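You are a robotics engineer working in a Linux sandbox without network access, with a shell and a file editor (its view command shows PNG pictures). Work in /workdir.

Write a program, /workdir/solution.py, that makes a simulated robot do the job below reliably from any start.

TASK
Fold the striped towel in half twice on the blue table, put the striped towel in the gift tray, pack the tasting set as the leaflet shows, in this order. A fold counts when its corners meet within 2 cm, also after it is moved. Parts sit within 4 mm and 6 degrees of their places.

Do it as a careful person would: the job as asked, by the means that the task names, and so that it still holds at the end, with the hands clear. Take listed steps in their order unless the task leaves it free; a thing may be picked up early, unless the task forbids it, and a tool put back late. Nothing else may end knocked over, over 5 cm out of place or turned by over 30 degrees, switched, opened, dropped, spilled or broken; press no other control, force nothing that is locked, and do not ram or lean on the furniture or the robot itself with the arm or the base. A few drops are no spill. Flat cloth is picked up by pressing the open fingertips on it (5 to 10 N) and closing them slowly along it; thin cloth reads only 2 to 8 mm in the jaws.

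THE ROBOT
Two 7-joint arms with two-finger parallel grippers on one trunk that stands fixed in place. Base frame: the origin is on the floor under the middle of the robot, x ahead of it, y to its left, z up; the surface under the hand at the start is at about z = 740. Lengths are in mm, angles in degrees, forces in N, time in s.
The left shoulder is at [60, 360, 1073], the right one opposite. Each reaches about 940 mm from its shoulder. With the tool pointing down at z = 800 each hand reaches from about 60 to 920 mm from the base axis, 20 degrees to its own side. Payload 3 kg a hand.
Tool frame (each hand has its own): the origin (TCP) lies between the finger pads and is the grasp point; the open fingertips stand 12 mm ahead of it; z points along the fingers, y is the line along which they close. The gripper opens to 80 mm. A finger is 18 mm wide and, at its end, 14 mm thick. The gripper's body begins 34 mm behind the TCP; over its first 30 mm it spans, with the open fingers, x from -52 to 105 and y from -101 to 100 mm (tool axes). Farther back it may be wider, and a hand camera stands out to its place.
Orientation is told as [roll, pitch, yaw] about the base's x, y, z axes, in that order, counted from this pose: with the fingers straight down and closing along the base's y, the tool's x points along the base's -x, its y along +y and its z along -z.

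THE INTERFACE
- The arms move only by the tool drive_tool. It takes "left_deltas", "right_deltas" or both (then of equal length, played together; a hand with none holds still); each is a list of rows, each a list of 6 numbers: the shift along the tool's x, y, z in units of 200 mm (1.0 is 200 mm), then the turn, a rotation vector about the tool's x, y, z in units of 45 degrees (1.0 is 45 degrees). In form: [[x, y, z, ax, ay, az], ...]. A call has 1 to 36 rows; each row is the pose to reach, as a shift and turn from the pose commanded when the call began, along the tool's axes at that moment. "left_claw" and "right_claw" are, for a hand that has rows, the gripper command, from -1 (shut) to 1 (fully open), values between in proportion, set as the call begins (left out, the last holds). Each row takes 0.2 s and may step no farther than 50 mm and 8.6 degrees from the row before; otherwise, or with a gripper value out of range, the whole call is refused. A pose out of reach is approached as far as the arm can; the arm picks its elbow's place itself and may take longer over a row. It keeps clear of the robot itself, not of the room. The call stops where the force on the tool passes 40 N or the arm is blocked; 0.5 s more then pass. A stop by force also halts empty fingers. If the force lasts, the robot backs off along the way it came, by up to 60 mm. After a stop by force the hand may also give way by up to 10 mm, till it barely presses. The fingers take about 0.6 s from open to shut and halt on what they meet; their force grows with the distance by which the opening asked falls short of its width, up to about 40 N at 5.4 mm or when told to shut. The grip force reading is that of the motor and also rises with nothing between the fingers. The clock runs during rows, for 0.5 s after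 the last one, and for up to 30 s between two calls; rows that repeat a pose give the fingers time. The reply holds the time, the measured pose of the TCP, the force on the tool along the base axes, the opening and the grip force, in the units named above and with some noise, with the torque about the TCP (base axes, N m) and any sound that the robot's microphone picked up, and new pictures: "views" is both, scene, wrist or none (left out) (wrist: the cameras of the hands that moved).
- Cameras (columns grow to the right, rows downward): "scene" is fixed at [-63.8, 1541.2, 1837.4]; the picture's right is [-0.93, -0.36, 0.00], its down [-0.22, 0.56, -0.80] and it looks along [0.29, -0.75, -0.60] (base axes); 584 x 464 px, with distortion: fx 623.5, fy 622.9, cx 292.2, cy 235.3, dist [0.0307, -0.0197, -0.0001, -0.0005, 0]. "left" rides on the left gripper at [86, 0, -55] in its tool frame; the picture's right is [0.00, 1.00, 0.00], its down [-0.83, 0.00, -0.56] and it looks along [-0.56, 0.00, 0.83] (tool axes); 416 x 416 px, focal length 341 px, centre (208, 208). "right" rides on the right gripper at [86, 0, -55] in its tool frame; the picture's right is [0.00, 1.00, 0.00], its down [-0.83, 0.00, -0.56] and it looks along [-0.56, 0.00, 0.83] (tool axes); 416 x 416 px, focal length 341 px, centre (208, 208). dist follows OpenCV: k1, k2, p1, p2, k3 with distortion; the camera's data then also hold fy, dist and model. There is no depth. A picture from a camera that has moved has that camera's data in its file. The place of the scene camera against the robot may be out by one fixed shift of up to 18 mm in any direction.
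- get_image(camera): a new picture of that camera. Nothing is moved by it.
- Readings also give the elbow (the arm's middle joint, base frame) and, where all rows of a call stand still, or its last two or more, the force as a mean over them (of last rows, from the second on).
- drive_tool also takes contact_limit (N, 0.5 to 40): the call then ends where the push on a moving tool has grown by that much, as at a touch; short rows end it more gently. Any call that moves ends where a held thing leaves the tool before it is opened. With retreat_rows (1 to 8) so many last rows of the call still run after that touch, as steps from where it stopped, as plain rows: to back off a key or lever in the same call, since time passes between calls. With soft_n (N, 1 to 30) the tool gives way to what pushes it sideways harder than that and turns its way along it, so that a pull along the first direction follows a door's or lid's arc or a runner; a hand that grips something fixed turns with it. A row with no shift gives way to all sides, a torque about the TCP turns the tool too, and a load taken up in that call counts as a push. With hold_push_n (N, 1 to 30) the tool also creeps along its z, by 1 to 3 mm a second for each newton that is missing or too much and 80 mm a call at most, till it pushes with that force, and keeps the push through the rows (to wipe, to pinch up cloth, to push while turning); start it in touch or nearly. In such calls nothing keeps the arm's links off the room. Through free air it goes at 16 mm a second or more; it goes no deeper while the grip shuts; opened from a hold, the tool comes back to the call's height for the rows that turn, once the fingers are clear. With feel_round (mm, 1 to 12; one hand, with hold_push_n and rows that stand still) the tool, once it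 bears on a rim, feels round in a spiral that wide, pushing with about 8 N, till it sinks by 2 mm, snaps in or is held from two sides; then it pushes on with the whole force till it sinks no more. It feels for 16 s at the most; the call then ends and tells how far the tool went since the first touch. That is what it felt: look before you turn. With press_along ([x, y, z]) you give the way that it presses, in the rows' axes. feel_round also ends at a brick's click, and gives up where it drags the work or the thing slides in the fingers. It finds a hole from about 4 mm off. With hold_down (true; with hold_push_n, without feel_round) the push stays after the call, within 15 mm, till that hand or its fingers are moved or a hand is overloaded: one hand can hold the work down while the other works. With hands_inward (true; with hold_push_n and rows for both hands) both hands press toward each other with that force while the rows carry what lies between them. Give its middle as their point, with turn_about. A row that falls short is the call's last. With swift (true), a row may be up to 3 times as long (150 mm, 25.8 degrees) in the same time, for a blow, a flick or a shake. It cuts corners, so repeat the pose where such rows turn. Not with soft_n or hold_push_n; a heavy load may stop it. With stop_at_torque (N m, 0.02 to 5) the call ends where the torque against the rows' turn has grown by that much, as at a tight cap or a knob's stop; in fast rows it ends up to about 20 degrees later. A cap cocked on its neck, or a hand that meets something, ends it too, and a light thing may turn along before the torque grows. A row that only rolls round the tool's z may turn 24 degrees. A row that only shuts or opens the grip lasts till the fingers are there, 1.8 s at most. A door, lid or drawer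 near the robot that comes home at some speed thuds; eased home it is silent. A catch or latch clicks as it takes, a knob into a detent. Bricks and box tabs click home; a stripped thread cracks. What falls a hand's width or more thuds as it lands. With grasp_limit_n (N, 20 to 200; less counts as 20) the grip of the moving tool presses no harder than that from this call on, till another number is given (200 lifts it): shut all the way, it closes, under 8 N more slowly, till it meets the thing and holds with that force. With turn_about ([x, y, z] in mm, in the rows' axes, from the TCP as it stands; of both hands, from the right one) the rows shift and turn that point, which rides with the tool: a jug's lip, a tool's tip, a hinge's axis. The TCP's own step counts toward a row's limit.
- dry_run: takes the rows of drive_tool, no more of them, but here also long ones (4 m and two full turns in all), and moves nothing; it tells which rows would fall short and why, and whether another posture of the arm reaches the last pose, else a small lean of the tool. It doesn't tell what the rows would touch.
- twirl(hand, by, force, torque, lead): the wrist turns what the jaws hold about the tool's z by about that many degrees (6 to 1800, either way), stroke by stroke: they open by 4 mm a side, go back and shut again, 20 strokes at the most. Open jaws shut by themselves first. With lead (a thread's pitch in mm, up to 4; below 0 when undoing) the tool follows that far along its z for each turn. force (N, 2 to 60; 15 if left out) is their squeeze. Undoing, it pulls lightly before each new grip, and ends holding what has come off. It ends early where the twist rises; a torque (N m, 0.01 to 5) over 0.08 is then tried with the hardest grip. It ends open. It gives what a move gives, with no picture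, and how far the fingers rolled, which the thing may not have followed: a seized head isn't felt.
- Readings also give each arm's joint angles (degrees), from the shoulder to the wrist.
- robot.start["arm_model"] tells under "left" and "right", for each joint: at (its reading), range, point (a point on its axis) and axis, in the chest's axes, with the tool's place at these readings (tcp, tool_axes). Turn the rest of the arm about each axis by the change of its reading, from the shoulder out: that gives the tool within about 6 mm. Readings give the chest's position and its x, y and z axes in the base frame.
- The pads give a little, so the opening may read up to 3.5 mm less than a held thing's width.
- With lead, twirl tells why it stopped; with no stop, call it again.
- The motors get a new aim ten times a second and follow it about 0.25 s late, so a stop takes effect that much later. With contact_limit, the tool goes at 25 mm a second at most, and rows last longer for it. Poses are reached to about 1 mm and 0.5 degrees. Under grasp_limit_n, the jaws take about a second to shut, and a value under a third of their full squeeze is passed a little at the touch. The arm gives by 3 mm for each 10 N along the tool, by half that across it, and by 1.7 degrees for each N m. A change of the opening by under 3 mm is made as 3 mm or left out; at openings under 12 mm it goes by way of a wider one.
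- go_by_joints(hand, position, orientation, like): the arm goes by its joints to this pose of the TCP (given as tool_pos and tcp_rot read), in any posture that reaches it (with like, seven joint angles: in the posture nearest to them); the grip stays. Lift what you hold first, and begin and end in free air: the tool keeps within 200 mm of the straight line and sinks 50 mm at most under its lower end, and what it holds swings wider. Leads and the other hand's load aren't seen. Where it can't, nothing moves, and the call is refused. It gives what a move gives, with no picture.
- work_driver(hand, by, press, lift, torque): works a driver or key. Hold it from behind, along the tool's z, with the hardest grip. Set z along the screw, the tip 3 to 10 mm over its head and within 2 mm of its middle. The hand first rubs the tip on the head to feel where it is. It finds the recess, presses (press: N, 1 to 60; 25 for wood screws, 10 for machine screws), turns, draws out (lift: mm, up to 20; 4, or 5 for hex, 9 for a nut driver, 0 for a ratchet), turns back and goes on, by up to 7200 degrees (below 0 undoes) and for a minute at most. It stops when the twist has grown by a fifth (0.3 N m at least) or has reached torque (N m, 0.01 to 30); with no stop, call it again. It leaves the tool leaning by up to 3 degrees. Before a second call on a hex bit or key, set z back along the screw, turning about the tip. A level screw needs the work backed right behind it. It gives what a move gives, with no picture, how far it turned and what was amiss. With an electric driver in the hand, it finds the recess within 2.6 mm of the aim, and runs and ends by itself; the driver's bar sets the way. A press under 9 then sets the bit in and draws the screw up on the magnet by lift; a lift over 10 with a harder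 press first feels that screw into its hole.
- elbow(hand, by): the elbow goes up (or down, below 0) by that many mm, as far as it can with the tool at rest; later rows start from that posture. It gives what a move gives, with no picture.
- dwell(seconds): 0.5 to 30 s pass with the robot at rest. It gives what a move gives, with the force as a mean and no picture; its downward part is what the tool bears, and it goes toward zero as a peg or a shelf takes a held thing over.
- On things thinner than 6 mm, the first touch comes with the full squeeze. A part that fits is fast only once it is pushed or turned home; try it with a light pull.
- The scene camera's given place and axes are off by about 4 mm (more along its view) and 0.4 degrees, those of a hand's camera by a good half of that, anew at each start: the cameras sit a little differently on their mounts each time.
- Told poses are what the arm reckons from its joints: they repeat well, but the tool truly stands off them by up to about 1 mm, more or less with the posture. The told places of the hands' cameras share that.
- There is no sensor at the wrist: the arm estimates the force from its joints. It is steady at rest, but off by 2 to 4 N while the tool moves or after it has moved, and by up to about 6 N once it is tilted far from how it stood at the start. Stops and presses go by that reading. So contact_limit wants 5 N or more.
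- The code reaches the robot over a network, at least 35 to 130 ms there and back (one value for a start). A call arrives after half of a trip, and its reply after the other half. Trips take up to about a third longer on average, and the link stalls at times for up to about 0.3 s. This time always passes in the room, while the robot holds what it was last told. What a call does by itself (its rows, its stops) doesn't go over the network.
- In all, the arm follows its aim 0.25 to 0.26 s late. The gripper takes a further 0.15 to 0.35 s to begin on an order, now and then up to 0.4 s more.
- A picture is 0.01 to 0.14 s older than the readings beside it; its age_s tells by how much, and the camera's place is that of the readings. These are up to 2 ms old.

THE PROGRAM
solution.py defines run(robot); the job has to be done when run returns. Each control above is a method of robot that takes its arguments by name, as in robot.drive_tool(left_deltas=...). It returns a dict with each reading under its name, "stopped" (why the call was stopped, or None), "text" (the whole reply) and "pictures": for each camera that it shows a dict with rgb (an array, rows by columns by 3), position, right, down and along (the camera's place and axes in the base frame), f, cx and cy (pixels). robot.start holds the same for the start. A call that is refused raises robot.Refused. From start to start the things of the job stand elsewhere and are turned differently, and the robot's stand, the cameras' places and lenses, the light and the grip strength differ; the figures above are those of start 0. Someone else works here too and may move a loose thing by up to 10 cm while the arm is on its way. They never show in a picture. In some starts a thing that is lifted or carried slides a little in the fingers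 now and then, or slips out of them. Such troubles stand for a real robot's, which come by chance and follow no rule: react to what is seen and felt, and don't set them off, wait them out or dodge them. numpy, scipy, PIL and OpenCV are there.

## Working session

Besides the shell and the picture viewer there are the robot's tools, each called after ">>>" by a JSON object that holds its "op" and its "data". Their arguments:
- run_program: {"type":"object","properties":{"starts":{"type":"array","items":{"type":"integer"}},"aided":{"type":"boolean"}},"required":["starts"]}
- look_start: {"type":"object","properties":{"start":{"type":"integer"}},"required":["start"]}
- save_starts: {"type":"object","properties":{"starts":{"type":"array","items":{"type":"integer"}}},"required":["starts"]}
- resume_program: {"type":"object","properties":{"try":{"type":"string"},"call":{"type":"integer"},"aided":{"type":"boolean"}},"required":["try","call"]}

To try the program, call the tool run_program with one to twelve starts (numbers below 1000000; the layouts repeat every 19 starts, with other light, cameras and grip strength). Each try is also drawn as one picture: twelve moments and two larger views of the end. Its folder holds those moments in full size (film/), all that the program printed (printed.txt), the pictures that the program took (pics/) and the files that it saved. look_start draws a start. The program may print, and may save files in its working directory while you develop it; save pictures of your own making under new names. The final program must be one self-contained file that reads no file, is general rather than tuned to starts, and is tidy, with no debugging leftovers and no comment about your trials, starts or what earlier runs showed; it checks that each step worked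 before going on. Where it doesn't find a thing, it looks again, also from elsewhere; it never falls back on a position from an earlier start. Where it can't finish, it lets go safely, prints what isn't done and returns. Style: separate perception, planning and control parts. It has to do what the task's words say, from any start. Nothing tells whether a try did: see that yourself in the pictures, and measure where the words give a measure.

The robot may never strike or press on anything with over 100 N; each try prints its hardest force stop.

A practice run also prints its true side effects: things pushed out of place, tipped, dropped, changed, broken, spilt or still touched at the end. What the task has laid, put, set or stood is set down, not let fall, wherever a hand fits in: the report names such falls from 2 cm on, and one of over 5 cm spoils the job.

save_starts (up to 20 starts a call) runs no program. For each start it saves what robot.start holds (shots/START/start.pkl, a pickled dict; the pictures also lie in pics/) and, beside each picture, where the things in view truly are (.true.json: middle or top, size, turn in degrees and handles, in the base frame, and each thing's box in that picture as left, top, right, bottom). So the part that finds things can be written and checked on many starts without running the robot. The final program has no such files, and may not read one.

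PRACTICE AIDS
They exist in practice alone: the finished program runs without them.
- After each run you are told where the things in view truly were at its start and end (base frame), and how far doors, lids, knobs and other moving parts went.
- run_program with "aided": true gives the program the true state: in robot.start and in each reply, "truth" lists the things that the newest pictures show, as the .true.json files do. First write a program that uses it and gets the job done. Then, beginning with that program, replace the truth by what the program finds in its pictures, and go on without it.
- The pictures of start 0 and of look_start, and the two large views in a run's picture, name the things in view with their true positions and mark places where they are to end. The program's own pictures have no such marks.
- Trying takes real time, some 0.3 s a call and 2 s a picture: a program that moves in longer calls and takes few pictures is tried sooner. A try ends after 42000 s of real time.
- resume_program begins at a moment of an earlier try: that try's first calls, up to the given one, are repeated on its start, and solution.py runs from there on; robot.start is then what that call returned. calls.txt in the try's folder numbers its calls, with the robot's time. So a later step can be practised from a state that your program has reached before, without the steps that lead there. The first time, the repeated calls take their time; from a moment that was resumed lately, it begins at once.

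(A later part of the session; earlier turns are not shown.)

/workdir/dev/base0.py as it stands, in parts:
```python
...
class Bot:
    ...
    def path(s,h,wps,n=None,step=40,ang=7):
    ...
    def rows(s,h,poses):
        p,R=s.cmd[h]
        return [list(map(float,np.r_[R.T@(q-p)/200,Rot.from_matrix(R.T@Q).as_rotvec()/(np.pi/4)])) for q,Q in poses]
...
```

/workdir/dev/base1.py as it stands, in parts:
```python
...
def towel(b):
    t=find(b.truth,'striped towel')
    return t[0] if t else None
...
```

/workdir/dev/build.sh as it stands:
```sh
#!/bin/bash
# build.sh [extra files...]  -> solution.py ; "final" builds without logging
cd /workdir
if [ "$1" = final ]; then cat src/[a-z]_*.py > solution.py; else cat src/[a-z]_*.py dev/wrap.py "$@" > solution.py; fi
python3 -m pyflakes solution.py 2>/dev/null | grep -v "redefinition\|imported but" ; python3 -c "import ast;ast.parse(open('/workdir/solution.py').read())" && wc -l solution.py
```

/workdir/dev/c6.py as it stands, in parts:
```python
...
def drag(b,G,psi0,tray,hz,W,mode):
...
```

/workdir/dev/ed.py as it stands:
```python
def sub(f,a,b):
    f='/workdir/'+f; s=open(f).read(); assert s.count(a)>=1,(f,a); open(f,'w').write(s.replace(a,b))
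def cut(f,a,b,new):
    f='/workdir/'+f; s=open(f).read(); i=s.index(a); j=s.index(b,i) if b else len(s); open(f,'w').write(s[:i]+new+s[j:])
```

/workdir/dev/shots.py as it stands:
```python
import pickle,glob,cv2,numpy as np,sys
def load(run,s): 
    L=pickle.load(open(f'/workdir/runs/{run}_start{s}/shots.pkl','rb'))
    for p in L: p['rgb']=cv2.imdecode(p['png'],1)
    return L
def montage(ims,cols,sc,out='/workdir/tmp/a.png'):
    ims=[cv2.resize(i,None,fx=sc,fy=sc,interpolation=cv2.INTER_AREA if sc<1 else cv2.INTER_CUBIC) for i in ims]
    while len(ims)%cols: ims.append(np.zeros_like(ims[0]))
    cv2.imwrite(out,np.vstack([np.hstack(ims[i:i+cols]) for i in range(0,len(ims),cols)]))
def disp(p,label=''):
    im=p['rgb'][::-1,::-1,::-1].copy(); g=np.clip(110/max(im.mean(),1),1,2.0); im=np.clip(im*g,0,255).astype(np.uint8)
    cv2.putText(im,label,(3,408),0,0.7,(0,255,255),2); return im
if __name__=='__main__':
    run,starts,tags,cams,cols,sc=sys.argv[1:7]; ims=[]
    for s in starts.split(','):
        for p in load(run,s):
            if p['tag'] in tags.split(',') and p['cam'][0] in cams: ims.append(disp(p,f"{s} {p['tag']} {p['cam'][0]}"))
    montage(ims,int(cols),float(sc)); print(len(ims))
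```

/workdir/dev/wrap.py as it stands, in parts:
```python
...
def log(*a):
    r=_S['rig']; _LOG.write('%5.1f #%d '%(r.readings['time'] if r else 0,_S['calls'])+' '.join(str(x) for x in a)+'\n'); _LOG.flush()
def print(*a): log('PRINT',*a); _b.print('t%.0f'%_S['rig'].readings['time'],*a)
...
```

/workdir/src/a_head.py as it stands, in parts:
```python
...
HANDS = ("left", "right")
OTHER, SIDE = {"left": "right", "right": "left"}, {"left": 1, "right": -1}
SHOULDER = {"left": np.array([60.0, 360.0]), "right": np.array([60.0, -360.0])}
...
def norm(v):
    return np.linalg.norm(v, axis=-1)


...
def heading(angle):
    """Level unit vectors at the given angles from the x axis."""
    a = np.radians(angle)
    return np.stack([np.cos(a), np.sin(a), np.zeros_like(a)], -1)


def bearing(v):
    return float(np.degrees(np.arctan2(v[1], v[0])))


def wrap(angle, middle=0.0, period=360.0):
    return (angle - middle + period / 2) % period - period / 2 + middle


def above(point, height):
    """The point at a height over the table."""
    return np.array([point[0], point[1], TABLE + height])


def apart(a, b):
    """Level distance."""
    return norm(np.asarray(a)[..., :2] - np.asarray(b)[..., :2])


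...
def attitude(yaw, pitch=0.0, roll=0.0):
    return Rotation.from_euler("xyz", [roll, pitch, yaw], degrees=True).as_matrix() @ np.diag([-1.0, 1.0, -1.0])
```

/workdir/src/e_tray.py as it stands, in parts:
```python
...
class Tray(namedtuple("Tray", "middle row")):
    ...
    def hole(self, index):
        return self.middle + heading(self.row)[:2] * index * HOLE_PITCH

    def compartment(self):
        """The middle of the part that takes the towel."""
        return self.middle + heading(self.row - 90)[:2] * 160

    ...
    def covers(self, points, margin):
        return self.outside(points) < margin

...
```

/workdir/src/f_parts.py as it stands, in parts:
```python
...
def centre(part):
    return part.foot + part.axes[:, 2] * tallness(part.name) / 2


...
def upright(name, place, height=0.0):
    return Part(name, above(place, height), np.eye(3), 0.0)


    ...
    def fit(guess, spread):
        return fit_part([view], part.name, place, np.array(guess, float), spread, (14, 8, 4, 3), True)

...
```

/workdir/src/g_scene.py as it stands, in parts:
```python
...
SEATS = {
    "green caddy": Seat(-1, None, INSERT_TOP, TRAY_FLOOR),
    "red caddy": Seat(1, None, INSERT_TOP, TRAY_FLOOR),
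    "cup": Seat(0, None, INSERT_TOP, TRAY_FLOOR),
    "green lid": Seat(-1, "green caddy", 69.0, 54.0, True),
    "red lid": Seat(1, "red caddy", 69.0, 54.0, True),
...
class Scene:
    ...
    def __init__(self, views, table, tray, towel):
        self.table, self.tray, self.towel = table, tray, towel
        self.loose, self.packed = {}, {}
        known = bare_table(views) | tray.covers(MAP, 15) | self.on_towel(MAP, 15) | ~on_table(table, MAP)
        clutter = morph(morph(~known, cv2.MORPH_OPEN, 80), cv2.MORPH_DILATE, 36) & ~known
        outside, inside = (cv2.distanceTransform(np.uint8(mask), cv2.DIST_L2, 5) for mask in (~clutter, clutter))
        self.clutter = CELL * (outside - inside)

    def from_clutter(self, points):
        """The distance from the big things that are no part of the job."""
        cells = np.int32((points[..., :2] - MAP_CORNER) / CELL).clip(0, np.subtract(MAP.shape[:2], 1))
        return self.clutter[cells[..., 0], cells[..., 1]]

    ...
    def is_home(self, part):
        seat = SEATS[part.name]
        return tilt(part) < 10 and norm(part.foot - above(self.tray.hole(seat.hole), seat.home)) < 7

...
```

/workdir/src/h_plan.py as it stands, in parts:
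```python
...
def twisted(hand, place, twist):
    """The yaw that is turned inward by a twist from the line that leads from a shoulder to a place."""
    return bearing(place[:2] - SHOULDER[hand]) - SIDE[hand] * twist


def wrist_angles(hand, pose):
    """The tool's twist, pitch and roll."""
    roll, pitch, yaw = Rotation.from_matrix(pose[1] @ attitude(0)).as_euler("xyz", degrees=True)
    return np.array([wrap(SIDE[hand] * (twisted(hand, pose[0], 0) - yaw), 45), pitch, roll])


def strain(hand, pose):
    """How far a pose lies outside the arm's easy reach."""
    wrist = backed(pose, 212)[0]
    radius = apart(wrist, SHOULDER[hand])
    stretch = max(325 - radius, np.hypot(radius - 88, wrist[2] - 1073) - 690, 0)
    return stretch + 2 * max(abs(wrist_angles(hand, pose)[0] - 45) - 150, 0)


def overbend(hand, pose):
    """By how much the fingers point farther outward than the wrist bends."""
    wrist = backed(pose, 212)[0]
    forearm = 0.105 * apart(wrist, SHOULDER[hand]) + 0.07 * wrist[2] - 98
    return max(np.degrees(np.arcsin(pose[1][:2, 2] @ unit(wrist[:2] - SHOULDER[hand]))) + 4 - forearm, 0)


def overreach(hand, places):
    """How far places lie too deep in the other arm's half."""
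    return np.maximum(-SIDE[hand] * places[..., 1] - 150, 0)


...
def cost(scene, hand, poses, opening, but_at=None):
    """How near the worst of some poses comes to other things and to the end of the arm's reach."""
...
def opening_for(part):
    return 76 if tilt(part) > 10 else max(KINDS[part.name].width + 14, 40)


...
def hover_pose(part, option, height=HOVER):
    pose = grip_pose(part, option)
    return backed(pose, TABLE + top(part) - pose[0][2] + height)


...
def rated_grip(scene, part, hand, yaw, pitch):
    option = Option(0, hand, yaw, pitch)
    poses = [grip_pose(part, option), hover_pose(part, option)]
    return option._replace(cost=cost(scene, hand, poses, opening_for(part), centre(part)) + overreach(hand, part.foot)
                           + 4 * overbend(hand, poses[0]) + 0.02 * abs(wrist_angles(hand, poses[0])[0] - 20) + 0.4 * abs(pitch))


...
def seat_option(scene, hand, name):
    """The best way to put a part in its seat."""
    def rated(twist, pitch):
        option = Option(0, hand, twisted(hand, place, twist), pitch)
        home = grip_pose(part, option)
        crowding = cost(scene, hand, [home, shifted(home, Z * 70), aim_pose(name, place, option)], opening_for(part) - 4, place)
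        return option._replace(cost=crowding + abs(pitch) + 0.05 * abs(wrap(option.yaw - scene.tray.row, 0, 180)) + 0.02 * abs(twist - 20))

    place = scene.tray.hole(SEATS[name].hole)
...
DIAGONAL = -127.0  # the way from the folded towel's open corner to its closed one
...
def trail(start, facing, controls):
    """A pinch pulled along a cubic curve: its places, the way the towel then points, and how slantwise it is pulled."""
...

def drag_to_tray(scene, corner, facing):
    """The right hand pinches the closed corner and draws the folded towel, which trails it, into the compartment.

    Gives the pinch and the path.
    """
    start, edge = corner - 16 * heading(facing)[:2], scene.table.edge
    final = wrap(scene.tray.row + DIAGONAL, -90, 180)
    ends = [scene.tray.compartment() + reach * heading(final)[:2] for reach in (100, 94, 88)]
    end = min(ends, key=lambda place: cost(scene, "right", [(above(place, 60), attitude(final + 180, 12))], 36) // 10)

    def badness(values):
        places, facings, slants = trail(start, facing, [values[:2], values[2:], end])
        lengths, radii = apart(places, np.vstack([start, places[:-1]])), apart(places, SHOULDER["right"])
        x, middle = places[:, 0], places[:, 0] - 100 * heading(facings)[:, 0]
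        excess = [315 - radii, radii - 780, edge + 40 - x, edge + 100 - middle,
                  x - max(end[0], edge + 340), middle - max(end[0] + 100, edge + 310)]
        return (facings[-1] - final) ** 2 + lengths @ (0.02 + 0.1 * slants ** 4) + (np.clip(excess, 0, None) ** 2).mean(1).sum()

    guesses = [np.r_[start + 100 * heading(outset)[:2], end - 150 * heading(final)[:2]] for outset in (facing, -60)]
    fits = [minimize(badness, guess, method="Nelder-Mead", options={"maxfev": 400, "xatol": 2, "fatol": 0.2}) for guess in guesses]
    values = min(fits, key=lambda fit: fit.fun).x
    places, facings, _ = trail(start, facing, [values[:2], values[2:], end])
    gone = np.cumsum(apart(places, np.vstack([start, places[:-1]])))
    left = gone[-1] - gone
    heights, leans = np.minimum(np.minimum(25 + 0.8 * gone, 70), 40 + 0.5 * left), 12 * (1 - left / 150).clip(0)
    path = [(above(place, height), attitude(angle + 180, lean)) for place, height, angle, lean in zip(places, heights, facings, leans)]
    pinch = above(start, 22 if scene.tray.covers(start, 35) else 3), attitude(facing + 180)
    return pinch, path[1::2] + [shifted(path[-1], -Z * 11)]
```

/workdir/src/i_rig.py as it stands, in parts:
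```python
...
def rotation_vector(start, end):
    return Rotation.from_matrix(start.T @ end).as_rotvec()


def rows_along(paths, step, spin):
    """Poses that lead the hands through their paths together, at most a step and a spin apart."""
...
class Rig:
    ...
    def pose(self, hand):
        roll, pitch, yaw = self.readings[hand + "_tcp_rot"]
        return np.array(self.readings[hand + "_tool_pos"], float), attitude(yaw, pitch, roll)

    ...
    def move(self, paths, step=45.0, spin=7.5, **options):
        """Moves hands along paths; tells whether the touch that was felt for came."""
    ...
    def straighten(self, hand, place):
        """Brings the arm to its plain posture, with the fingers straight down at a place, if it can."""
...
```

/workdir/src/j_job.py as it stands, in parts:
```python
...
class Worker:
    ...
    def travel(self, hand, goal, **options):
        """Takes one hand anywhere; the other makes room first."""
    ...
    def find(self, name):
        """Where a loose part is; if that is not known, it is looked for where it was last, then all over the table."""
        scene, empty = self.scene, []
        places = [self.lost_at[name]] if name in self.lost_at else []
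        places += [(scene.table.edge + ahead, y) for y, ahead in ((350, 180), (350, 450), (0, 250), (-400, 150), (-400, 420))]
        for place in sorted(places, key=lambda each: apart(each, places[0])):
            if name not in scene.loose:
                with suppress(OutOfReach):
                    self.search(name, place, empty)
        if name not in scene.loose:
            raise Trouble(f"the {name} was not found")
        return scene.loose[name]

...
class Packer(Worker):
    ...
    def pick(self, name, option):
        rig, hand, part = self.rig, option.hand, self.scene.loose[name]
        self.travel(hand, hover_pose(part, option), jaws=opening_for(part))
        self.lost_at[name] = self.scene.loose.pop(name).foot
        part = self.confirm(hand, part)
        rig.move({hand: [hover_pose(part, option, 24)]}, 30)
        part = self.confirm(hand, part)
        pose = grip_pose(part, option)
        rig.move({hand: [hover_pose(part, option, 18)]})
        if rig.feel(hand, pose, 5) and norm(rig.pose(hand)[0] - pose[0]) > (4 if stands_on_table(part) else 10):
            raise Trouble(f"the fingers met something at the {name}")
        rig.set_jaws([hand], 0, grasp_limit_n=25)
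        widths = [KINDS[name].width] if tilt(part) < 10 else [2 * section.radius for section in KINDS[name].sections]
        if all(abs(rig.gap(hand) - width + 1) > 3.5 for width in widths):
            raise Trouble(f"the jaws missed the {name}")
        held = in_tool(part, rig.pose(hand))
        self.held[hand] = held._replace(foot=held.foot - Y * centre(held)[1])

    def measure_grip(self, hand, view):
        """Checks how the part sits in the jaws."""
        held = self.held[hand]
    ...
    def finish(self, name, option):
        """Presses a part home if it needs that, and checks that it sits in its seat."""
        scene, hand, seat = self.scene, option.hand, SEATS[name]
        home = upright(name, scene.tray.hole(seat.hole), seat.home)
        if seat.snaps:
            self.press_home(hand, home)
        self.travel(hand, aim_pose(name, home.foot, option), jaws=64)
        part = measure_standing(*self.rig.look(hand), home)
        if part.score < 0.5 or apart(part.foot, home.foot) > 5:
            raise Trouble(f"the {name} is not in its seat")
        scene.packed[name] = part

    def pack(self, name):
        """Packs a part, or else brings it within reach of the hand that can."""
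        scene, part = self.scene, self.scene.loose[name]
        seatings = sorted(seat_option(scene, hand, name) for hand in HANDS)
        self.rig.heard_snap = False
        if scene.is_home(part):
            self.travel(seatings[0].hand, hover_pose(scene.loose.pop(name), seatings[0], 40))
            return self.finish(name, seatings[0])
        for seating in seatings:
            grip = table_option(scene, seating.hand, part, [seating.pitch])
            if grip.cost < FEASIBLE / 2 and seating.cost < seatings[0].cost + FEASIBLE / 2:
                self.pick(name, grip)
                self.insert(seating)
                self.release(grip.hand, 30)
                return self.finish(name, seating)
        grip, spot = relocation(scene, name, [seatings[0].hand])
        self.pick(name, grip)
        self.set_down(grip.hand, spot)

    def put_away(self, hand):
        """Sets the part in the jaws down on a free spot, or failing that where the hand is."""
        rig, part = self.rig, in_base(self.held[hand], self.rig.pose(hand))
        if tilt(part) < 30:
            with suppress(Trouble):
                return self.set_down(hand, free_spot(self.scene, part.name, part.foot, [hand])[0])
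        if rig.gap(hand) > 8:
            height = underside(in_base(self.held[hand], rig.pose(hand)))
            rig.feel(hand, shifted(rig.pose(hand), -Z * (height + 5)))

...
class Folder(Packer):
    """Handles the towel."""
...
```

View /workdir/tmp/a.png

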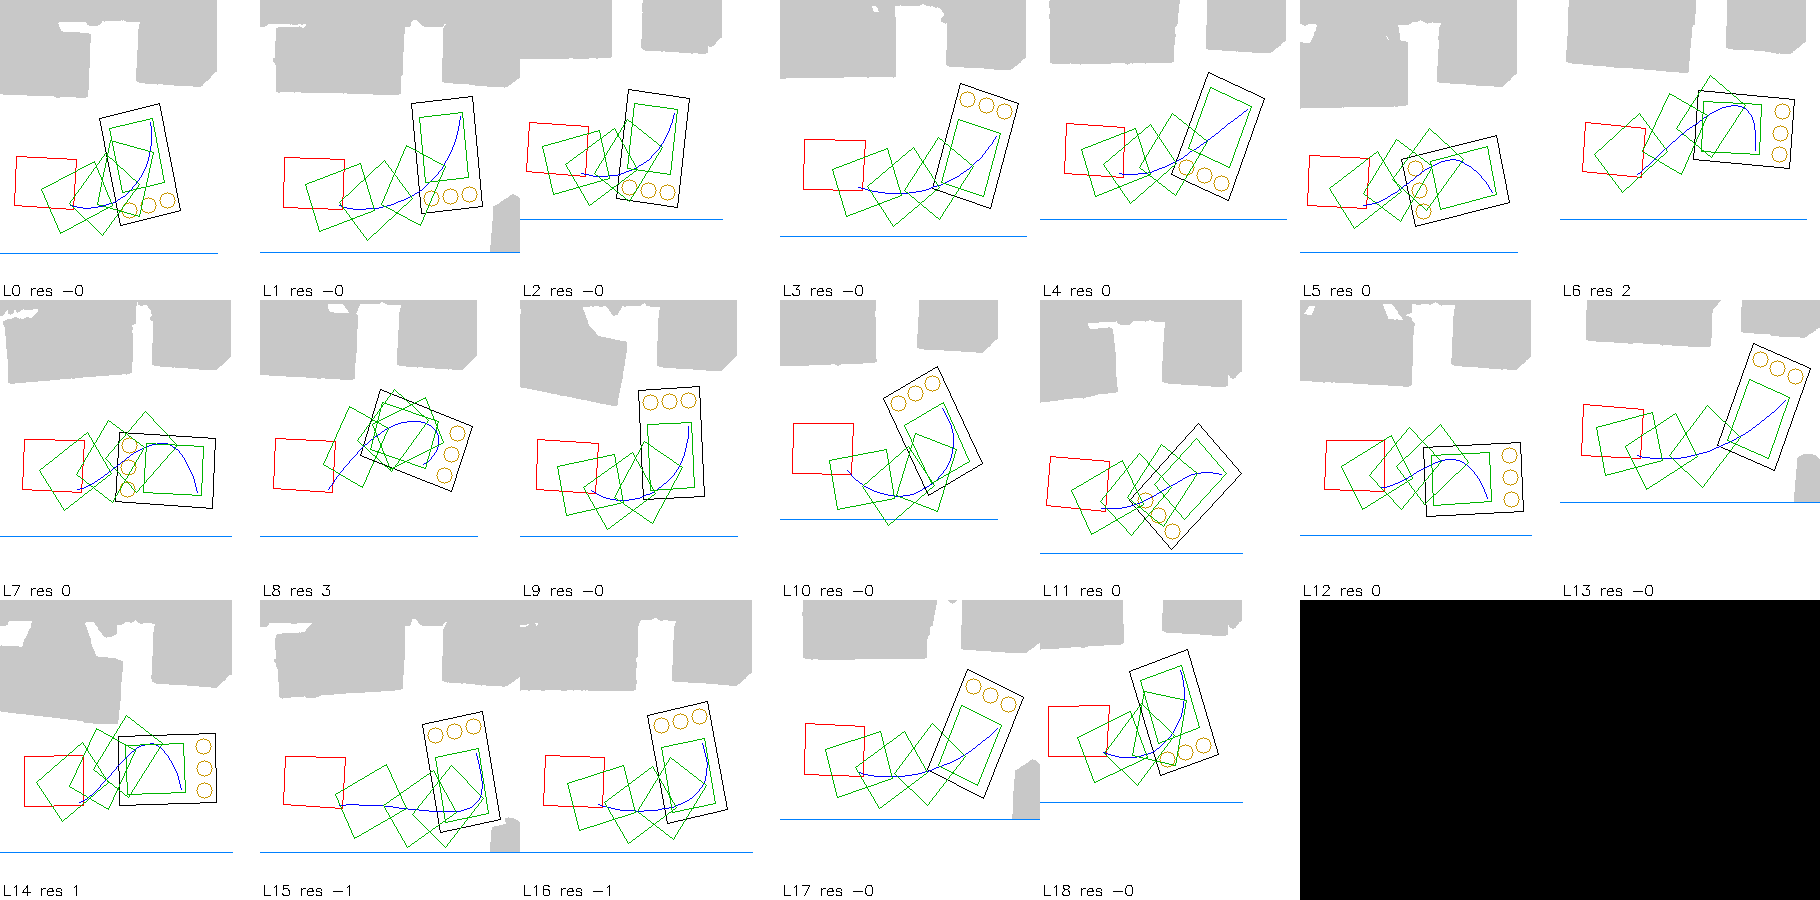

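```bash
cd /workdir; cat > /tmp/e.py <<'E'
exec(open('/workdir/dev/ed.py').read())
cut('src/h_plan.py','    start, edge = corner - 16','    gone = np.cumsum','''    start, edge = corner - 16 * heading(facing)[:2], scene.table.edge
    final = wrap(scene.tray.row + DIAGONAL, -90, 180)

    def end_at(reach, skew=0.0):
        return scene.tray.compartment() + reach * heading(final + skew)[:2]

    def course(values):
        return trail(start, facing, [values[:2], values[2:4], end_at(reach, values[4])])

    def badness(values):
        (places, facings, slants), skew = course(values), values[4]
        lengths, radii = apart(places, np.vstack([start, places[:-1]])), apart(places, SHOULDER["right"])
        x, middle = places[:, 0], places[:, 0] - 100 * heading(facings)[:, 0]
        excess = [315 - radii, radii - 780, edge + 40 - x, edge + 100 - middle,
                  x - max(x[-1], edge + 340), middle - max(x[-1] + 100, edge + 310)]
        return ((facings[-1] - final - skew) ** 2 + 0.5 * skew ** 2 + lengths @ (0.02 + 0.1 * slants ** 6)
                + (np.clip(excess, 0, None) ** 2).mean(1).sum())

    reach = min((100, 94, 88), key=lambda each: cost(scene, "right", [(above(end_at(each), 60), attitude(final + 180, 12))], 36) // 10)
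    guesses = [np.r_[start + 100 * heading(outset)[:2], end_at(reach - 150), 4] for outset in (facing, -60)]
    fits = [minimize(badness, guess, method="Powell", options={"xtol": 0.05, "ftol": 0.005}) for guess in guesses]
    places, facings, _ = course(min(fits, key=lambda fit: fit.fun).x)
''')
E
cat >> dev/drag.py <<'E'
import time
for k in sorted(SC):
    sc=SC[k]; t0=time.time(); pinch,path=drag_to_tray(sc,sc.towel[1],DIAGONAL); P=np.array([p[0][:2] for p in path[:-1]]); F=np.array([bearing(p[1][:,0]) for p in path[:-1]])
    sl=[wrap(bearing(d)-f) for d,f in zip(np.diff(P,axis=0),F)]
    print('L%d res %.0f slant first %.0f last %.0f max %.0f len %.0f %.1fs'%(k,wrap(F[-1]-wrap(sc.tray.row+DIAGONAL,-90,180)),sl[0],sl[-1],max(np.abs(sl)),norm(np.diff(P,axis=0)).sum(),time.time()-t0))
E
python3 dev/drag.py > /tmp/old.txt; python3 /tmp/e.py; python3 dev/drag.py > /tmp/new.txt; paste /tmp/old.txt /tmp/new.txt
```

```text
L0 res -0 slant first 28 last 40 max 40 len 414 0.2s	L0 res -1 slant first 25 last 37 max 38 len 418 0.2s
L1 res -0 slant first 25 last 27 max 28 len 537 0.1s	L1 res -0 slant first 23 last 26 max 27 len 522 0.1s
L2 res -0 slant first 24 last 34 max 34 len 392 0.1s	L2 res 0 slant first 29 last 24 max 44 len 374 0.2s
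L3 res -0 slant first 22 last 22 max 22 len 499 0.2s	L3 res -0 slant first 22 last 10 max 25 len 478 0.2s
L4 res 0 slant first 31 last 6 max 31 len 469 0.1s	L4 res -0 slant first 24 last 1 max 34 len 472 0.1s
L5 res 0 slant first 44 last -38 max 44 len 486 0.2s	L5 res 1 slant first 45 last -42 max 45 len 485 0.3s
L6 res 2 slant first 70 last -66 max 72 len 558 0.1s	L6 res 4 slant first 52 last -58 max 65 len 499 0.1s
L7 res 0 slant first 52 last -44 max 52 len 509 0.2s	L7 res 1 slant first 54 last -55 max 57 len 503 0.2s
L8 res 3 slant first 56 last -106 max 106 len 510 0.2s	L8 res 13 slant first 57 last -91 max 91 len 474 0.1s
L9 res -0 slant first 12 last 39 max 39 len 443 0.1s	L9 res -0 slant first 17 last 41 max 41 len 428 0.2s
L10 res -0 slant first 4 last 54 max 54 len 542 0.1s	L10 res -1 slant first 7 last 52 max 52 len 529 0.2s
L11 res 0 slant first 33 last -23 max 33 len 402 0.1s	L11 res 0 slant first 35 last -18 max 37 len 408 0.2s
L12 res 0 slant first 46 last -41 max 46 len 422 0.2s	L12 res 1 slant first 46 last -44 max 46 len 421 0.3s
L13 res -0 slant first 25 last 13 max 25 len 542 0.1s	L13 res -0 slant first 25 last 7 max 25 len 513 0.1s
L14 res 1 slant first 63 last -50 max 63 len 471 0.1s	L14 res 2 slant first 58 last -48 max 60 len 469 0.3s
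L15 res -1 slant first 25 last 58 max 67 len 585 0.2s	L15 res -4 slant first 19 last 55 max 66 len 538 0.2s
L16 res -1 slant first 21 last 57 max 58 len 491 0.1s	L16 res -1 slant first 20 last 51 max 53 len 439 0.2s
L17 res -0 slant first 24 last 16 max 24 len 488 0.1s	L17 res -0 slant first 24 last 8 max 24 len 468 0.1s
L18 res -0 slant first 23 last 45 max 45 len 428 0.2s	L18 res -0 slant first 22 last 46 max 46 len 423 0.2s
```

```bash
cd /workdir; cat > /tmp/q.py <<'E'
exec(open('/workdir/dev/lib.py').read())
SC=pickle.load(open('/workdir/tmp/drag.pkl','rb'))
def plan(scene,final,far=340):
    corner,facing=scene.towel[1],DIAGONAL
    start, edge = corner - 16 * heading(facing)[:2], scene.table.edge
    def end_at(reach, skew=0.0): return scene.tray.compartment() + reach * heading(final + skew)[:2]
    def course(values): return trail(start, facing, [values[:2], values[2:4], end_at(100, values[4])])
    def badness(values):
        (places, facings, slants), skew = course(values), values[4]
        lengths, radii = apart(places, np.vstack([start, places[:-1]])), apart(places, SHOULDER["right"])
        x, middle = places[:, 0], places[:, 0] - 100 * heading(facings)[:, 0]
        excess = [315 - radii, radii - 780, edge + 40 - x, edge + 100 - middle, x - max(x[-1], edge + far), middle - max(x[-1] + 100, edge + far-30)]
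        return ((facings[-1] - final - skew) ** 2 + 0.5 * skew ** 2 + lengths @ (0.02 + 0.1 * slants ** 4+0.05*slants**8) + (np.clip(excess, 0, None) ** 2).mean(1).sum())
    guesses = [np.r_[start + 100 * heading(outset)[:2], end_at(-50), 4] for outset in (facing, -60)]
    fits = [minimize(badness, guess, method="Nelder-Mead", options={"maxfev": 1500, "xatol": 1, "fatol": 0.1}) for guess in guesses]
    f=min(fits,key=lambda f:f.fun); p,fa,sl=course(f.x)
    return 'final %.0f bad %.0f res %.0f slant %.0f..%.0f xmax %.0f clut %.0f %.0f'%(final,f.fun,fa[-1]-final,np.degrees(sl.min()),np.degrees(sl.max()),p[:,0].max(),scene.from_clutter(p).min(),scene.from_clutter(p-100*heading(fa)[:,:2]).min())
for k in(8,6,14,10,15):
    sc=SC[k]; f=wrap(sc.tray.row+DIAGONAL,-90,180)
    print(k,plan(sc,f),'|',plan(sc,f+180 if f<-90 else f-180),'|',plan(sc,f,375))
E
python3 /tmp/q.py
```

```text
8 final -146 bad 297 res 16 slant -81..87 xmax 643 clut 159 183 | final 34 bad 46 res -2 slant 7..55 xmax 674 clut 137 213 | final -146 bad 205 res 15 slant -74..77 xmax 675 clut 129 164
6 final -132 bad 64 res 6 slant -61..64 xmax 685 clut 138 147 | final 48 bad 76 res -2 slant 11..61 xmax 686 clut 133 233 | final -132 bad 53 res 3 slant -59..60 xmax 712 clut 108 126
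14 final -125 bad 41 res 3 slant -57..58 xmax 567 clut 102 108 | final 55 bad 196 res -1 slant 13..74 xmax 572 clut 99 196 | final -125 bad 41 res 3 slant -57..58 xmax 567 clut 102 108
10 final -9 bad 25 res -1 slant 1..50 xmax 676 clut 175 276 | final -189 bad 231 res 6 slant -78..80 xmax 684 clut 168 198 | final -9 bad 25 res -1 slant 1..50 xmax 676 clut 175 276
15 final -26 bad 39 res -3 slant 3..61 xmax 538 clut 91 147 | final -206 bad 172 res 3 slant -72..72 xmax 579 clut 83 161 | final -26 bad 39 res -3 slant 3..61 xmax 538 clut 91 147
```

```bash
cd /workdir; cat > /tmp/e.py <<'E'
exec(open('/workdir/dev/ed.py').read())
cut('src/h_plan.py','def drag_to_tray','    gone = np.cumsum','''def best_trail(scene, start, facing, final):
    """The gentlest trail that ends with the towel in the compartment, pointing a given way; and how bad it is."""
    def badness(values):
        places, facings, slants = trail(start, facing, [values[:2], values[2:], end])
        lengths, radii = apart(places, np.vstack([start, places[:-1]])), apart(places, SHOULDER["right"])
        x, middle, edge = places[:, 0], places[:, 0] - 100 * heading(facings)[:, 0], scene.table.edge
        excess = [315 - radii, radii - 780, edge + 40 - x, edge + 100 - middle,
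                  x - max(end[0], edge + 340), middle - max(end[0] + 100, edge + 310)]
        return (facings[-1] - final) ** 2 + lengths @ (0.02 + 0.1 * slants ** 4) + (np.clip(excess, 0, None) ** 2).mean(1).sum()

    ends = [scene.tray.compartment() + reach * heading(final)[:2] for reach in (100, 94, 88)]
    end = min(ends, key=lambda place: cost(scene, "right", [dragging_pose(place, 60, final, 12)], 36) // 10)
    guesses = [np.r_[start + 100 * heading(outset)[:2], end - 150 * heading(final)[:2]] for outset in (facing, -60)]
    fits = [minimize(badness, guess, method="Nelder-Mead", options={"maxfev": 400, "xatol": 2, "fatol": 0.2}) for guess in guesses]
    best = min(fits, key=lambda fit: fit.fun)
    return best.fun, *trail(start, facing, [best.x[:2], best.x[2:], end])[:2]


def dragging_pose(place, height, facing, lean=0.0):
    """The pose of the hand that holds the corner of the towel; it turns along with it as far as the wrist can."""
    return above(place, height), attitude(min(facing + 180, twisted("right", place, 180)), lean)


def drag_to_tray(scene, corner, facing):
    """The right hand pinches the closed corner and draws the folded towel, which trails it, into the compartment.

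    Gives the pinch and the path.
    """
    start, final = corner - 16 * heading(facing)[:2], wrap(scene.tray.row + DIAGONAL, -90, 180)
    _, places, facings = min((best_trail(scene, start, facing, final + about) for about in (0, 180)), key=lambda each: each[0])
''')
sub('src/h_plan.py','''    path = [(above(place, height), attitude(angle + 180, lean)) for place, height, angle, lean in zip(places, heights, facings, leans)]
    pinch = above(start, 22 if scene.tray.covers(start, 35) else 3), attitude(facing + 180)
    return pinch, path[1::2]''','''    path = list(map(dragging_pose, places, heights, facings, leans))
    return dragging_pose(start, 22 if scene.tray.covers(start, 35) else 3, facing), path[1::2]''')
E
python3 /tmp/e.py; sed -i "s/    print('L%d res/    print('yaw %.0f twist %.0f'%(bearing(-path[-1][1][:,0]),wrist_angles('right',path[-1])[0]),'L%d res/" dev/drag.py; python3 dev/drag.py; tail -12 src/h_plan.py
```

```text
yaw 155 twist 155 L0 res -0 slant first 28 last 40 max 40 len 414 0.5s
yaw 149 twist 165 L1 res -0 slant first 25 last 27 max 28 len 537 0.4s
yaw 136 twist 137 L2 res -0 slant first 24 last 34 max 34 len 392 0.4s
yaw 126 twist 149 L3 res -0 slant first 22 last 22 max 22 len 499 0.5s
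yaw 121 twist 138 L4 res 0 slant first 31 last 6 max 31 len 469 0.4s
yaw 66 twist 88 L5 res 0 slant first 44 last -38 max 44 len 486 0.4s
yaw 50 twist 68 L6 res 2 slant first 70 last -66 max 72 len 558 0.4s
yaw 50 twist 74 L7 res 0 slant first 52 last -44 max 52 len 509 0.4s
yaw -174 twist 180 L8 res 152 slant first 12 last 74 max 74 len 632 0.4s
yaw 146 twist 152 L9 res -0 slant first 12 last 39 max 39 len 443 0.4s
yaw 170 twist 174 L10 res -0 slant first 4 last 54 max 54 len 542 0.5s
yaw 97 twist 112 L11 res 0 slant first 33 last -23 max 33 len 402 0.5s
yaw 56 twist 76 L12 res 0 slant first 46 last -41 max 46 len 422 0.5s
yaw 121 twist 143 L13 res -0 slant first 25 last 13 max 25 len 542 0.5s
yaw 55 twist 71 L14 res 1 slant first 63 last -50 max 63 len 471 0.4s
yaw 153 twist 178 L15 res -1 slant first 25 last 58 max 67 len 585 0.5s
yaw 154 twist 166 L16 res -1 slant first 21 last 57 max 58 len 491 0.5s
yaw 119 twist 141 L17 res -0 slant first 24 last 16 max 24 len 488 0.5s
yaw 161 twist 159 L18 res -0 slant first 23 last 45 max 45 len 428 0.6s
def drag_to_tray(scene, corner, facing):
    """The right hand pinches the closed corner and draws the folded towel, which trails it, into the compartment.

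    Gives the pinch and the path.
    """
    start, final = corner - 16 * heading(facing)[:2], wrap(scene.tray.row + DIAGONAL, -90, 180)
    _, places, facings = min((best_trail(scene, start, facing, final + about) for about in (0, 180)), key=lambda each: each[0])
    gone = np.cumsum(apart(places, np.vstack([start, places[:-1]])))
    left = gone[-1] - gone
    heights, leans = np.minimum(np.minimum(25 + 0.8 * gone, 70), 40 + 0.5 * left), 12 * (1 - left / 150).clip(0)
    path = list(map(dragging_pose, places, heights, facings, leans))
    return dragging_pose(start, 22 if scene.tray.covers(start, 35) else 3, facing), path[1::2] + [shifted(path[-1], -Z * 11)]
```

```bash
cd /workdir; cat > /tmp/e.py <<'E'
exec(open('/workdir/dev/ed.py').read())
H,J,G='src/h_plan.py','src/j_job.py','src/g_scene.py'
sub(H,'''        return option._replace(cost=crowding + abs(pitch) + 0.05 * abs(wrap(option.yaw - scene.tray.row, 0, 180)) + 0.02 * abs(twist - 20))
''','''        askew = abs(wrap(option.yaw - scene.tray.row, 0, 180))
        return option._replace(cost=crowding + 0.4 * overreach(hand, place) + abs(pitch) + 0.05 * askew + 0.02 * abs(twist - 20))
''')
sub(H,'''    return option._replace(cost=cost(scene, hand, poses, opening_for(part), centre(part)) + overreach(hand, part.foot)
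                           + 4 * overbend(hand, poses[0]) + 0.02 * abs(wrist_angles(hand, poses[0])[0] - 20) + 0.4 * abs(pitch))
''','''    effort = overreach(hand, part.foot) + 4 * overbend(hand, poses[0]) + 0.02 * abs(wrist_angles(hand, poses[0])[0] - 20)
    failures = sum(apart(place, centre(part)) < 30 and other.hand == hand and abs(wrap(other.yaw - yaw)) < 35
                   for place, other in scene.failed_grips)
    return option._replace(cost=cost(scene, hand, poses, opening_for(part), centre(part)) + effort + 0.4 * abs(pitch) + 10 * failures)
''')
sub(G,'''        self.loose, self.packed = {}, {}
''','''        self.loose, self.packed = {}, {}
        self.failed_grips = []  # where and how a part could not be taken
''')
sub(G,"seat.home)) < 7","seat.home)) < 9")
sub(J,"apart(part.foot, home.foot) > 5:","apart(part.foot, home.foot) > 8:")
sub(J,'''        self.rig.heard_snap = False
''','')
sub(J,'''        self.travel(hand, hover_pose(part, option), jaws=opening_for(part))
        self.lost_at''','''        self.scene.failed_grips.append((centre(part), option))
        self.travel(hand, hover_pose(part, option), jaws=opening_for(part))
        self.lost_at''')
sub(J,'''        self.held[hand] = held._replace(foot=held.foot - Y * centre(held)[1])
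''','''        self.held[hand] = held._replace(foot=held.foot - Y * centre(held)[1])
        self.scene.failed_grips.pop()
        rig.heard_snap = False
''')
sub(J,"with suppress(OutOfReach):\n                    self.search","with suppress(Trouble):\n                    self.search")
E
python3 /tmp/e.py; dev/build.sh; cat > /tmp/q.py <<'E'
exec(open('/workdir/dev/lib.py').read())
SC=pickle.load(open('/workdir/tmp/drag.pkl','rb'))
for k in sorted(SC):
    sc=SC[k]; sc.loose={}; sc.packed={}; out=[]
    for n in SEATS:
        o=[seat_option(sc,h,n) for h in HANDS]; out.append('%3.0f/%2.0f'%(o[0].cost,o[1].cost)); sc.packed[n]=upright(n,sc.tray.hole(SEATS[n].hole),SEATS[n].home)
    print(k,' '.join(out),[sc.tray.hole(i).round().astype(int).tolist() for i in(-1,1)])
E
python3 /tmp/q.py
```

```text
1947 solution.py
0 210/ 2  56/ 7  96/ 3 203/ 2  56/ 7  92/ 2  90/ 2 [[398, -418], [370, -290]]
1 3099/ 2 336/ 2 1376/ 2 3065/ 2 325/ 2 1305/ 2 1285/ 2 [[416, -564], [403, -433]]
2  97/ 1  29/ 1  56/ 2  97/ 1  29/ 1  55/ 1  55/ 1 [[422, -352], [437, -222]]
3 6156/15 10870/ 2 8364/11 6120/24 10814/ 2 8278/11 8200/ 5 [[702, -489], [664, -614]]
4 1068/ 1 114/ 1 455/ 2 1047/ 1 114/ 1 402/ 1 388/ 1 [[449, -468], [498, -347]]
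5  50/ 6  39/ 1  45/ 1  50/ 6  39/ 1  45/ 1  45/ 1 [[365, -272], [493, -243]]
6 10508/ 0 6340/ 0 8304/ 1 10460/ 0 6303/ 0 8236/ 0 8149/ 0 [[666, -606], [536, -596]]
7  55/ 1  76/ 1  63/ 1  55/ 1  75/ 1  61/ 1  60/ 1 [[432, -283], [563, -291]]
8 4726/ 1 1495/ 1 2893/ 1 4686/ 1 1473/ 1 2819/ 1 2791/ 1 [[598, -522], [475, -478]]
9 903/ 5 3850/18 2138/ 7 883/ 5 3812/19 2058/ 7 2033/ 7 [[693, -293], [700, -424]]
10 414/ 2 3519/ 5 1628/ 3 401/ 2 3483/ 5 1553/ 2 1531/ 2 [[689, -254], [749, -370]]
11  61/95  25/ 0  43/21  61/95  25/ 0  43/12  43/12 [[305, -300], [399, -208]]
12 4929/ 0 3102/ 0 4055/ 1 4913/ 0 3084/ 0 4001/ 0 3868/ 0 [[533, -563], [402, -569]]
13 12542/45 17633/ 3 14996/34 12492/45 17584/ 3 14906/34 14768/26 [[820, -530], [772, -652]]
14 4712/ 0 2728/ 0 3725/ 1 4697/ 0 2704/ 0 3676/ 0 3560/ 0 [[560, -543], [429, -547]]
15 2321/ 2 7464/ 2 4577/ 2 2290/ 2 7415/ 2 4482/ 2 4448/ 2 [[594, -446], [619, -575]]
16 607/ 2 3733/ 6 1869/ 3 590/ 2 3696/ 6 1792/ 2 1769/ 2 [[623, -330], [649, -459]]
17 8147/ 3 12406/ 1 10198/ 2 8105/ 6 12364/ 1 10120/ 2 10013/ 2 [[741, -507], [687, -627]]
18 1078/ 2  67/ 2 260/ 3 1057/ 2  68/ 2 211/ 2 204/ 2 [[563, -407], [521, -282]]
```

```bash
cd /workdir; for f in runs/0[2-4]*_start{11,30,49,68,87,106,125,144}/log.txt; do [ -f $f ] && echo $f && grep -A6 "> insert" $f | grep "insert\|feel\|!" | cut -c1-150 | head -9; done 2>/dev/null | tail -32
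```

```text
runs/020_start11/log.txt
runs/021_start11/log.txt
runs/024_start11/log.txt
runs/028_start11/log.txt
runs/040_start144/log.txt
```

```bash
cd /workdir; grep -n "insert\|!\|PRINT\| pack " runs/024_start11/log.txt | cut -c1-210 | head -30; tail -3 runs/028_start11/log.txt | cut -c1-200; sed -n '100,400p' runs/042_start163/log.txt | grep "PRINT" | tail -3;  grep -n "arm_model" -r dev/*.py | head -3
```

```text
19: 91.3 #38 PRINT Stopped: the towel's end was missed. Not done: fold it again, put the towel in the tray, pack the tasting set.
150.4 #66   straighten ('right', [-7, -37, 0, 152, 0, 65, 0]) 
153.8 #68   share_in_tray 0.00 TRUE [[490, -255, 762], [484, -257, 759], [489, -253, 753], [489, -254, 758]] pairs 7 5 all 9 
153.8 #68 END
999.8 #300 PRINT Trying again: a pose is out of reach.
1094.4 #324 PRINT Trying again: a pose is out of reach.
1096.9 #326 PRINT Stopped: the green caddy could not be handled. Not done: pack the tasting set, check the result.
```

```bash
cd /workdir; cat > dev/ik.py <<'E'
import pickle,numpy as np
from scipy.optimize import least_squares
from scipy.spatial.transform import Rotation as Ro
_st=pickle.load(open('/workdir/shots/0/start.pkl','rb')); AM=_st['arm_model']
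def _j(h):
    m=AM[h]; J=m['joints'] if 'joints' in m else m
    return J
if __name__=='__main__': print(AM['right'])
E
python3 dev/ik.py; ls shots | head -3
```

```text
{'at': [9.5, 6.34, 4.78, 109.08, -0.7, 64.73, 14.64], 'range': [[-164.0, 164.0], [-99.0, 99.0], [-164.0, 164.0], [6.0, 174.0], [-164.0, 164.0], [-33.0, 179.0], [-209.0, 119.0]], 'point': [[60.0, -360.0, 0.0], [60.0, -360.0, 0.0], [94.4, -354.2, 314.1], [173.9, -334.0, 305.0], [544.2, -239.1, 214.8], [544.2, -239.1, 214.8], [629.2, -217.2, 107.6]], 'axis': [[0.0, 0.0, 1.0], [-0.165, 0.9863, 0.0], [0.1089, 0.0182, 0.9939], [-0.2461, 0.9692, 0.0092], [0.8746, 0.2262, -0.4288], [-0.2512, 0.9679, -0.0019], [-0.0017, -0.0023, -1.0]], 'slides': [False, False, False, False, False, False, False], 'tcp': [629.0, -217.5, 7.6], 'tool_axes': [[-1.0, 0.0016, 0.0016], [0.0016, 1.0, -0.0023], [-0.0017, -0.0023, -1.0]]}
0
1
10
```

```bash
cd /workdir; cat > dev/ik.py <<'E'
import pickle,numpy as np
from scipy.optimize import least_squares
from scipy.spatial.transform import Rotation as Ro
AM=pickle.load(open('/workdir/shots/0/start.pkl','rb'))['arm_model']
def fk(h,q):
    m=AM[h]; R=np.eye(3); t=np.zeros(3); pts=[]
    for a,p,ax,v in zip(m['at'],np.array(m['point']),np.array(m['axis']),q):
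        pts.append(R@p+t+(0,0,1073)); r=Ro.from_rotvec(np.radians(v-a)*ax/np.linalg.norm(ax)).as_matrix(); t=t+R@(p-r@p); R=R@r
    return R@m['tcp']+t+(0,0,1073),R@np.array(m['tool_axes']).T,pts
def ik(h,pose,q0,fix={},lim={5:(2,179),3:(6,170)}):
    rg=np.array(AM[h]['range']); 
    for k,v in lim.items(): rg[k]=v
    def f(q):
        p,R,_=fk(h,q); return np.r_[p-pose[0],Ro.from_matrix(R@pose[1].T).as_rotvec()*200,[(q[k]-v)*.5 for k,v in fix.items()],(q-q0)*.003]
    q0=np.clip(q0,rg[:,0]+1,rg[:,1]-1); r=least_squares(f,q0,bounds=rg.T); return r.x,np.linalg.norm(r.fun[:6])
E
cat > /tmp/q.py <<'E'
exec(open('/workdir/dev/lib.py').read())
from ik import *
print(fk('right',[18,19,-9,135,7,25,4])[0])
for z in(795,872):
  for r in(252,280,310,340):
    p=np.r_[SHOULDER['right']+r*heading(14)[:2],z]; out=[]
    for j3 in(0,30,60,90):
        q,e=ik('right',(p,attitude(14)),np.array([14-j3*.8,0,j3,160,0,15,0.]),{2:j3}); out.append('%s e%.0f'%(q.round().astype(int).tolist(),e))
    print(z,r,' '.join(out))
E
python3 /tmp/q.py
```

```text
[ 570.72 -286.21  832.75]
795 252 [-16, 8, 10, 170, -85, 2, 64] e11 [-39, 9, 31, 170, -86, 4, 63] e9 [-75, 19, 64, 170, -86, 17, 59] e7 [-93, 42, 76, 170, -91, 41, 57] e5
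795 280 [-10, 7, 8, 170, -61, 2, 46] e9 [-36, 8, 33, 170, -61, 5, 44] e4 [-65, 13, 60, 169, -69, 12, 49] e0 [-94, 56, 77, 167, -94, 54, 57] e1
795 310 [14, 6, 0, 170, 0, 5, 0] e2 [-27, 8, 30, 168, -38, 6, 27] e0 [-64, 18, 60, 164, -68, 17, 48] e0 [-91, 69, 76, 162, -96, 66, 56] e1
795 340 [14, 8, 0, 165, 0, 7, 0] e0 [-25, 11, 30, 163, -35, 9, 25] e0 [-62, 23, 60, 159, -67, 22, 48] e0 [-90, 83, 77, 158, -99, 78, 54] e1
872 252 [14, -17, 0, 170, 0, 37, 0] e48 [-47, -77, 84, 170, 79, 81, -50] e21 [-47, -91, 87, 170, 84, 94, -52] e19 [-47, -99, 89, 170, 88, 102, -52] e19
872 280 [14, -16, 0, 170, 0, 32, 0] e29 [-39, -37, 69, 170, 56, 44, -38] e13 [-44, -53, 78, 170, 71, 57, -46] e6 [-47, -97, 90, 170, 91, 97, -51] e0
872 310 [14, -14, 0, 170, 0, 26, 0] e9 [-14, -17, 35, 170, 22, 27, -15] e6 [-34, -25, 60, 170, 44, 31, -30] e0 [-54, -99, 90, 165, 92, 99, -52] e0
872 340 [14, -10, 0, 167, 0, 23, 0] e0 [-12, -12, 30, 167, 14, 24, -10] e0 [-37, -18, 60, 165, 34, 28, -23] e0 [-60, -99, 89, 159, 93, 99, -53] e0
```

```bash
cd /workdir; cat > dev/x_dry.py <<'E'
import re
def _run(robot):
    w=Folder(robot); rig=w.rig
    rig.move({'left':[(np.array([450,100,1000.]),attitude(-34))],'right':[(np.array([450,-500,1000.]),attitude(-20))]})
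    for rest in((400,-683),(254,-683)):
        p=above(rest,240); rig.move({'right':[(p,attitude(twisted('right',p,0)))]}); rig.straighten('right',p)
        for x,y in((305,-300),(280,-300),(305,-350),(255,-300)):
            out=[]
            for yaw in(-40,-70,-100,-130,-160):
                mid=(np.array([x+40,y+150,900.]),attitude(yaw)); rows=rows_along({'left':[rig.pose('left'),mid,(np.array([x,y,872.]),attitude(yaw)),(np.array([x,y,795.]),attitude(yaw))]},45,7.5)['left']
                P,R=rig.pose('left')
                r=robot.dry_run(left_deltas=[np.r_[(p-P)@R/200,rotation_vector(R,q)*4/np.pi].tolist() for p,q in rows[-36:]])
                t=r['text']; m=re.findall(r'short by ([\d.]+)',t); out.append('%d:%s'%(yaw,max(map(float,m)) if m else 'ok'))
                if m and yaw==-130 and x==305: log(t[:300])
            print(rest,x,y,*out)
E
dev/build.sh dev/x_dry.py
```

```text
1962 solution.py
```

>>> {"op": "run_program", "data": {"starts": [11], "aided": true}}

```text
start 11: the program ran to its end; ended at 14 s after 45 calls; force stops 0; side effects: none; picture: runs/043_start11/film.png
truly, at the start (base frame, mm): striped towel middle [450.0, 78.0, 741.0], its own corners [[311.0, 282.0, 741.0], [293.0, -112.0, 742.0], [589.0, -126.0, 741.0], [608.0, 268.0, 741.0]], 99% lying open; blue table top [590.0, 60.0, 740.0], turned -90.0 degrees; gift tray top [465.0, -369.0, 745.0], turned 44.0 degrees; gift tray middle [441.0, -345.0, 752.0], turned 44.0 degrees; tea caddy middle [546.0, 452.0, 772.0], turned 1.0 degrees; tea caddy middle [662.0, 378.0, 772.0], turned 50.0 degrees; tasting cup middle [488.0, 353.0, 765.0], turned -84.0 degrees; cup infuser middle [306.0, 402.0, 760.0], turned -2.0 degrees; cup lid middle [645.0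, 553.0, 752.0], turned 75.0 degrees; caddy lid middle [389.0, 412.0, 749.0], turned -80.0 degrees; caddy lid middle [394.0, 333.0, 749.0], turned -91.0 degrees; leaflet middle [797.0, 105.0, 873.0], turned -84.0 degrees
truly, at the end (base frame, mm): striped towel middle [450.0, 78.0, 741.0], its own corners [[311.0, 282.0, 741.0], [293.0, -112.0, 742.0], [589.0, -126.0, 741.0], [608.0, 268.0, 741.0]], 99% lying open; blue table top [590.0, 60.0, 740.0], turned -90.0 degrees; gift tray top [465.0, -369.0, 745.0], turned 44.0 degrees; gift tray middle [441.0, -345.0, 752.0], turned 44.0 degrees; tea caddy middle [546.0, 452.0, 772.0], turned 1.0 degrees; tea caddy middle [662.0, 378.0, 772.0], turned 50.0 degrees; tasting cup middle [488.0, 353.0, 765.0], turned -84.0 degrees; cup infuser middle [306.0, 402.0, 760.0], turned -2.0 degrees; cup lid middle [645.0, 553.0, 752.0], turned 75.0 degrees; caddy lid middle [389.0, 412.0, 749.0], turned -80.0 degrees; caddy lid middle [394.0, 333.0, 749.0], turned -91.0 degrees; leaflet middle [797.0, 105.0, 873.0], turned -84.0 degrees
t7 (400, -683) 305 -300 -40:ok -70:ok -100:ok -130:ok -160:ok
t7 (400, -683) 280 -300 -40:ok -70:ok -100:ok -130:ok -160:ok
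t7 (400, -683) 305 -350 -40:20.0 -70:10.0 -100:10.0 -130:10.0 -160:10.0
t7 (400, -683) 255 -300 -40:9.0 -70:10.0 -100:9.0 -130:10.0 -160:10.0
t12 (254, -683) 305 -300 -40:ok -70:ok -100:ok -130:ok -160:ok
t12 (254, -683) 280 -300 -40:ok -70:ok -100:ok -130:ok -160:ok
t12 (254, -683) 305 -350 -40:30.0 -70:20.0 -100:20.0 -130:18.0 -160:20.0
t12 (254, -683) 255 -300 -40:10.0 -70:10.0 -100:ok -130:ok -160:ok
```

```bash
cd /workdir; grep -v PRINT runs/043_start11/log.txt | cut -c1-400
```

```text
  6.9 #2   straighten right [-42, -6, -1, 140, 0, 45, 0]
  6.9 #3 left hand would fall short: row 17 (row 17: the arm would meet the other arm; short by 10.0 mm and 0.0 degrees; another posture of the arm reaches the last pose)
 11.7 #4   straighten right [-60, -22, 1, 156, 0, 45, 0]
 11.7 #5 left hand would fall short: row 17 (row 17: the arm would meet the other arm; short by 18.0 mm and 0.0 degrees; another posture of the arm reaches the last pose)
 11.7 #5 END
```

```bash
cd /workdir; cat > /tmp/e.py <<'E'
exec(open('/workdir/dev/ed.py').read())
sub('src/h_plan.py',"stretch = max(325 - radius, np.hypot(radius - 88, wrist[2] - 1073) - 690, 0)","stretch = max(325 - radius, np.hypot(radius - 88, wrist[2] - 1073) - 690, 260 - apart(wrist, SHOULDER[OTHER[hand]]), 0)")
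E
python3 /tmp/e.py; cat > /tmp/q.py <<'E'
exec(open('/workdir/dev/lib.py').read())
SC=pickle.load(open('/workdir/tmp/drag.pkl','rb'))
for k in (11,5,13):
    sc=SC[k]; sc.loose={}; sc.packed={}; out=[]
    for n in SEATS:
        o=[seat_option(sc,h,n) for h in HANDS]; print(k,n,[(round(a.cost),round(a.yaw),a.pitch) for a in o]); sc.packed[n]=upright(n,sc.tray.hole(SEATS[n].hole),SEATS[n].home)
E
python3 /tmp/q.py | head -14; dev/build.sh
```

```text
11 green caddy [(69, -80, 0), (95, 14, 12)]
11 red caddy [(25, -129, 0), (0, 44, 0)]
11 cup [(43, -135, 0), (21, 40, 0)]
11 green lid [(69, 30, 0), (95, 14, 12)]
11 red lid [(25, -129, 0), (0, 44, 0)]
11 infuser [(43, -135, 0), (12, 40, 12)]
11 cup lid [(43, -135, 0), (12, 40, 12)]
5 green caddy [(50, -164, 0), (6, 16, 0)]
5 red caddy [(39, 6, 0), (1, 15, 0)]
5 cup [(45, -169, 0), (1, 16, 0)]
5 green lid [(50, -164, 0), (6, 16, 0)]
5 red lid [(39, 6, 0), (1, 15, 0)]
5 infuser [(45, -169, 0), (1, 16, 0)]
5 cup lid [(45, -169, 0), (1, 16, 0)]
1947 solution.py
```

```bash
cd /workdir; sed -i 's/crowding + 0.4 \* overreach/crowding + 0.25 * overreach/' src/h_plan.py; dev/build.sh
```

```text
1947 solution.py
```

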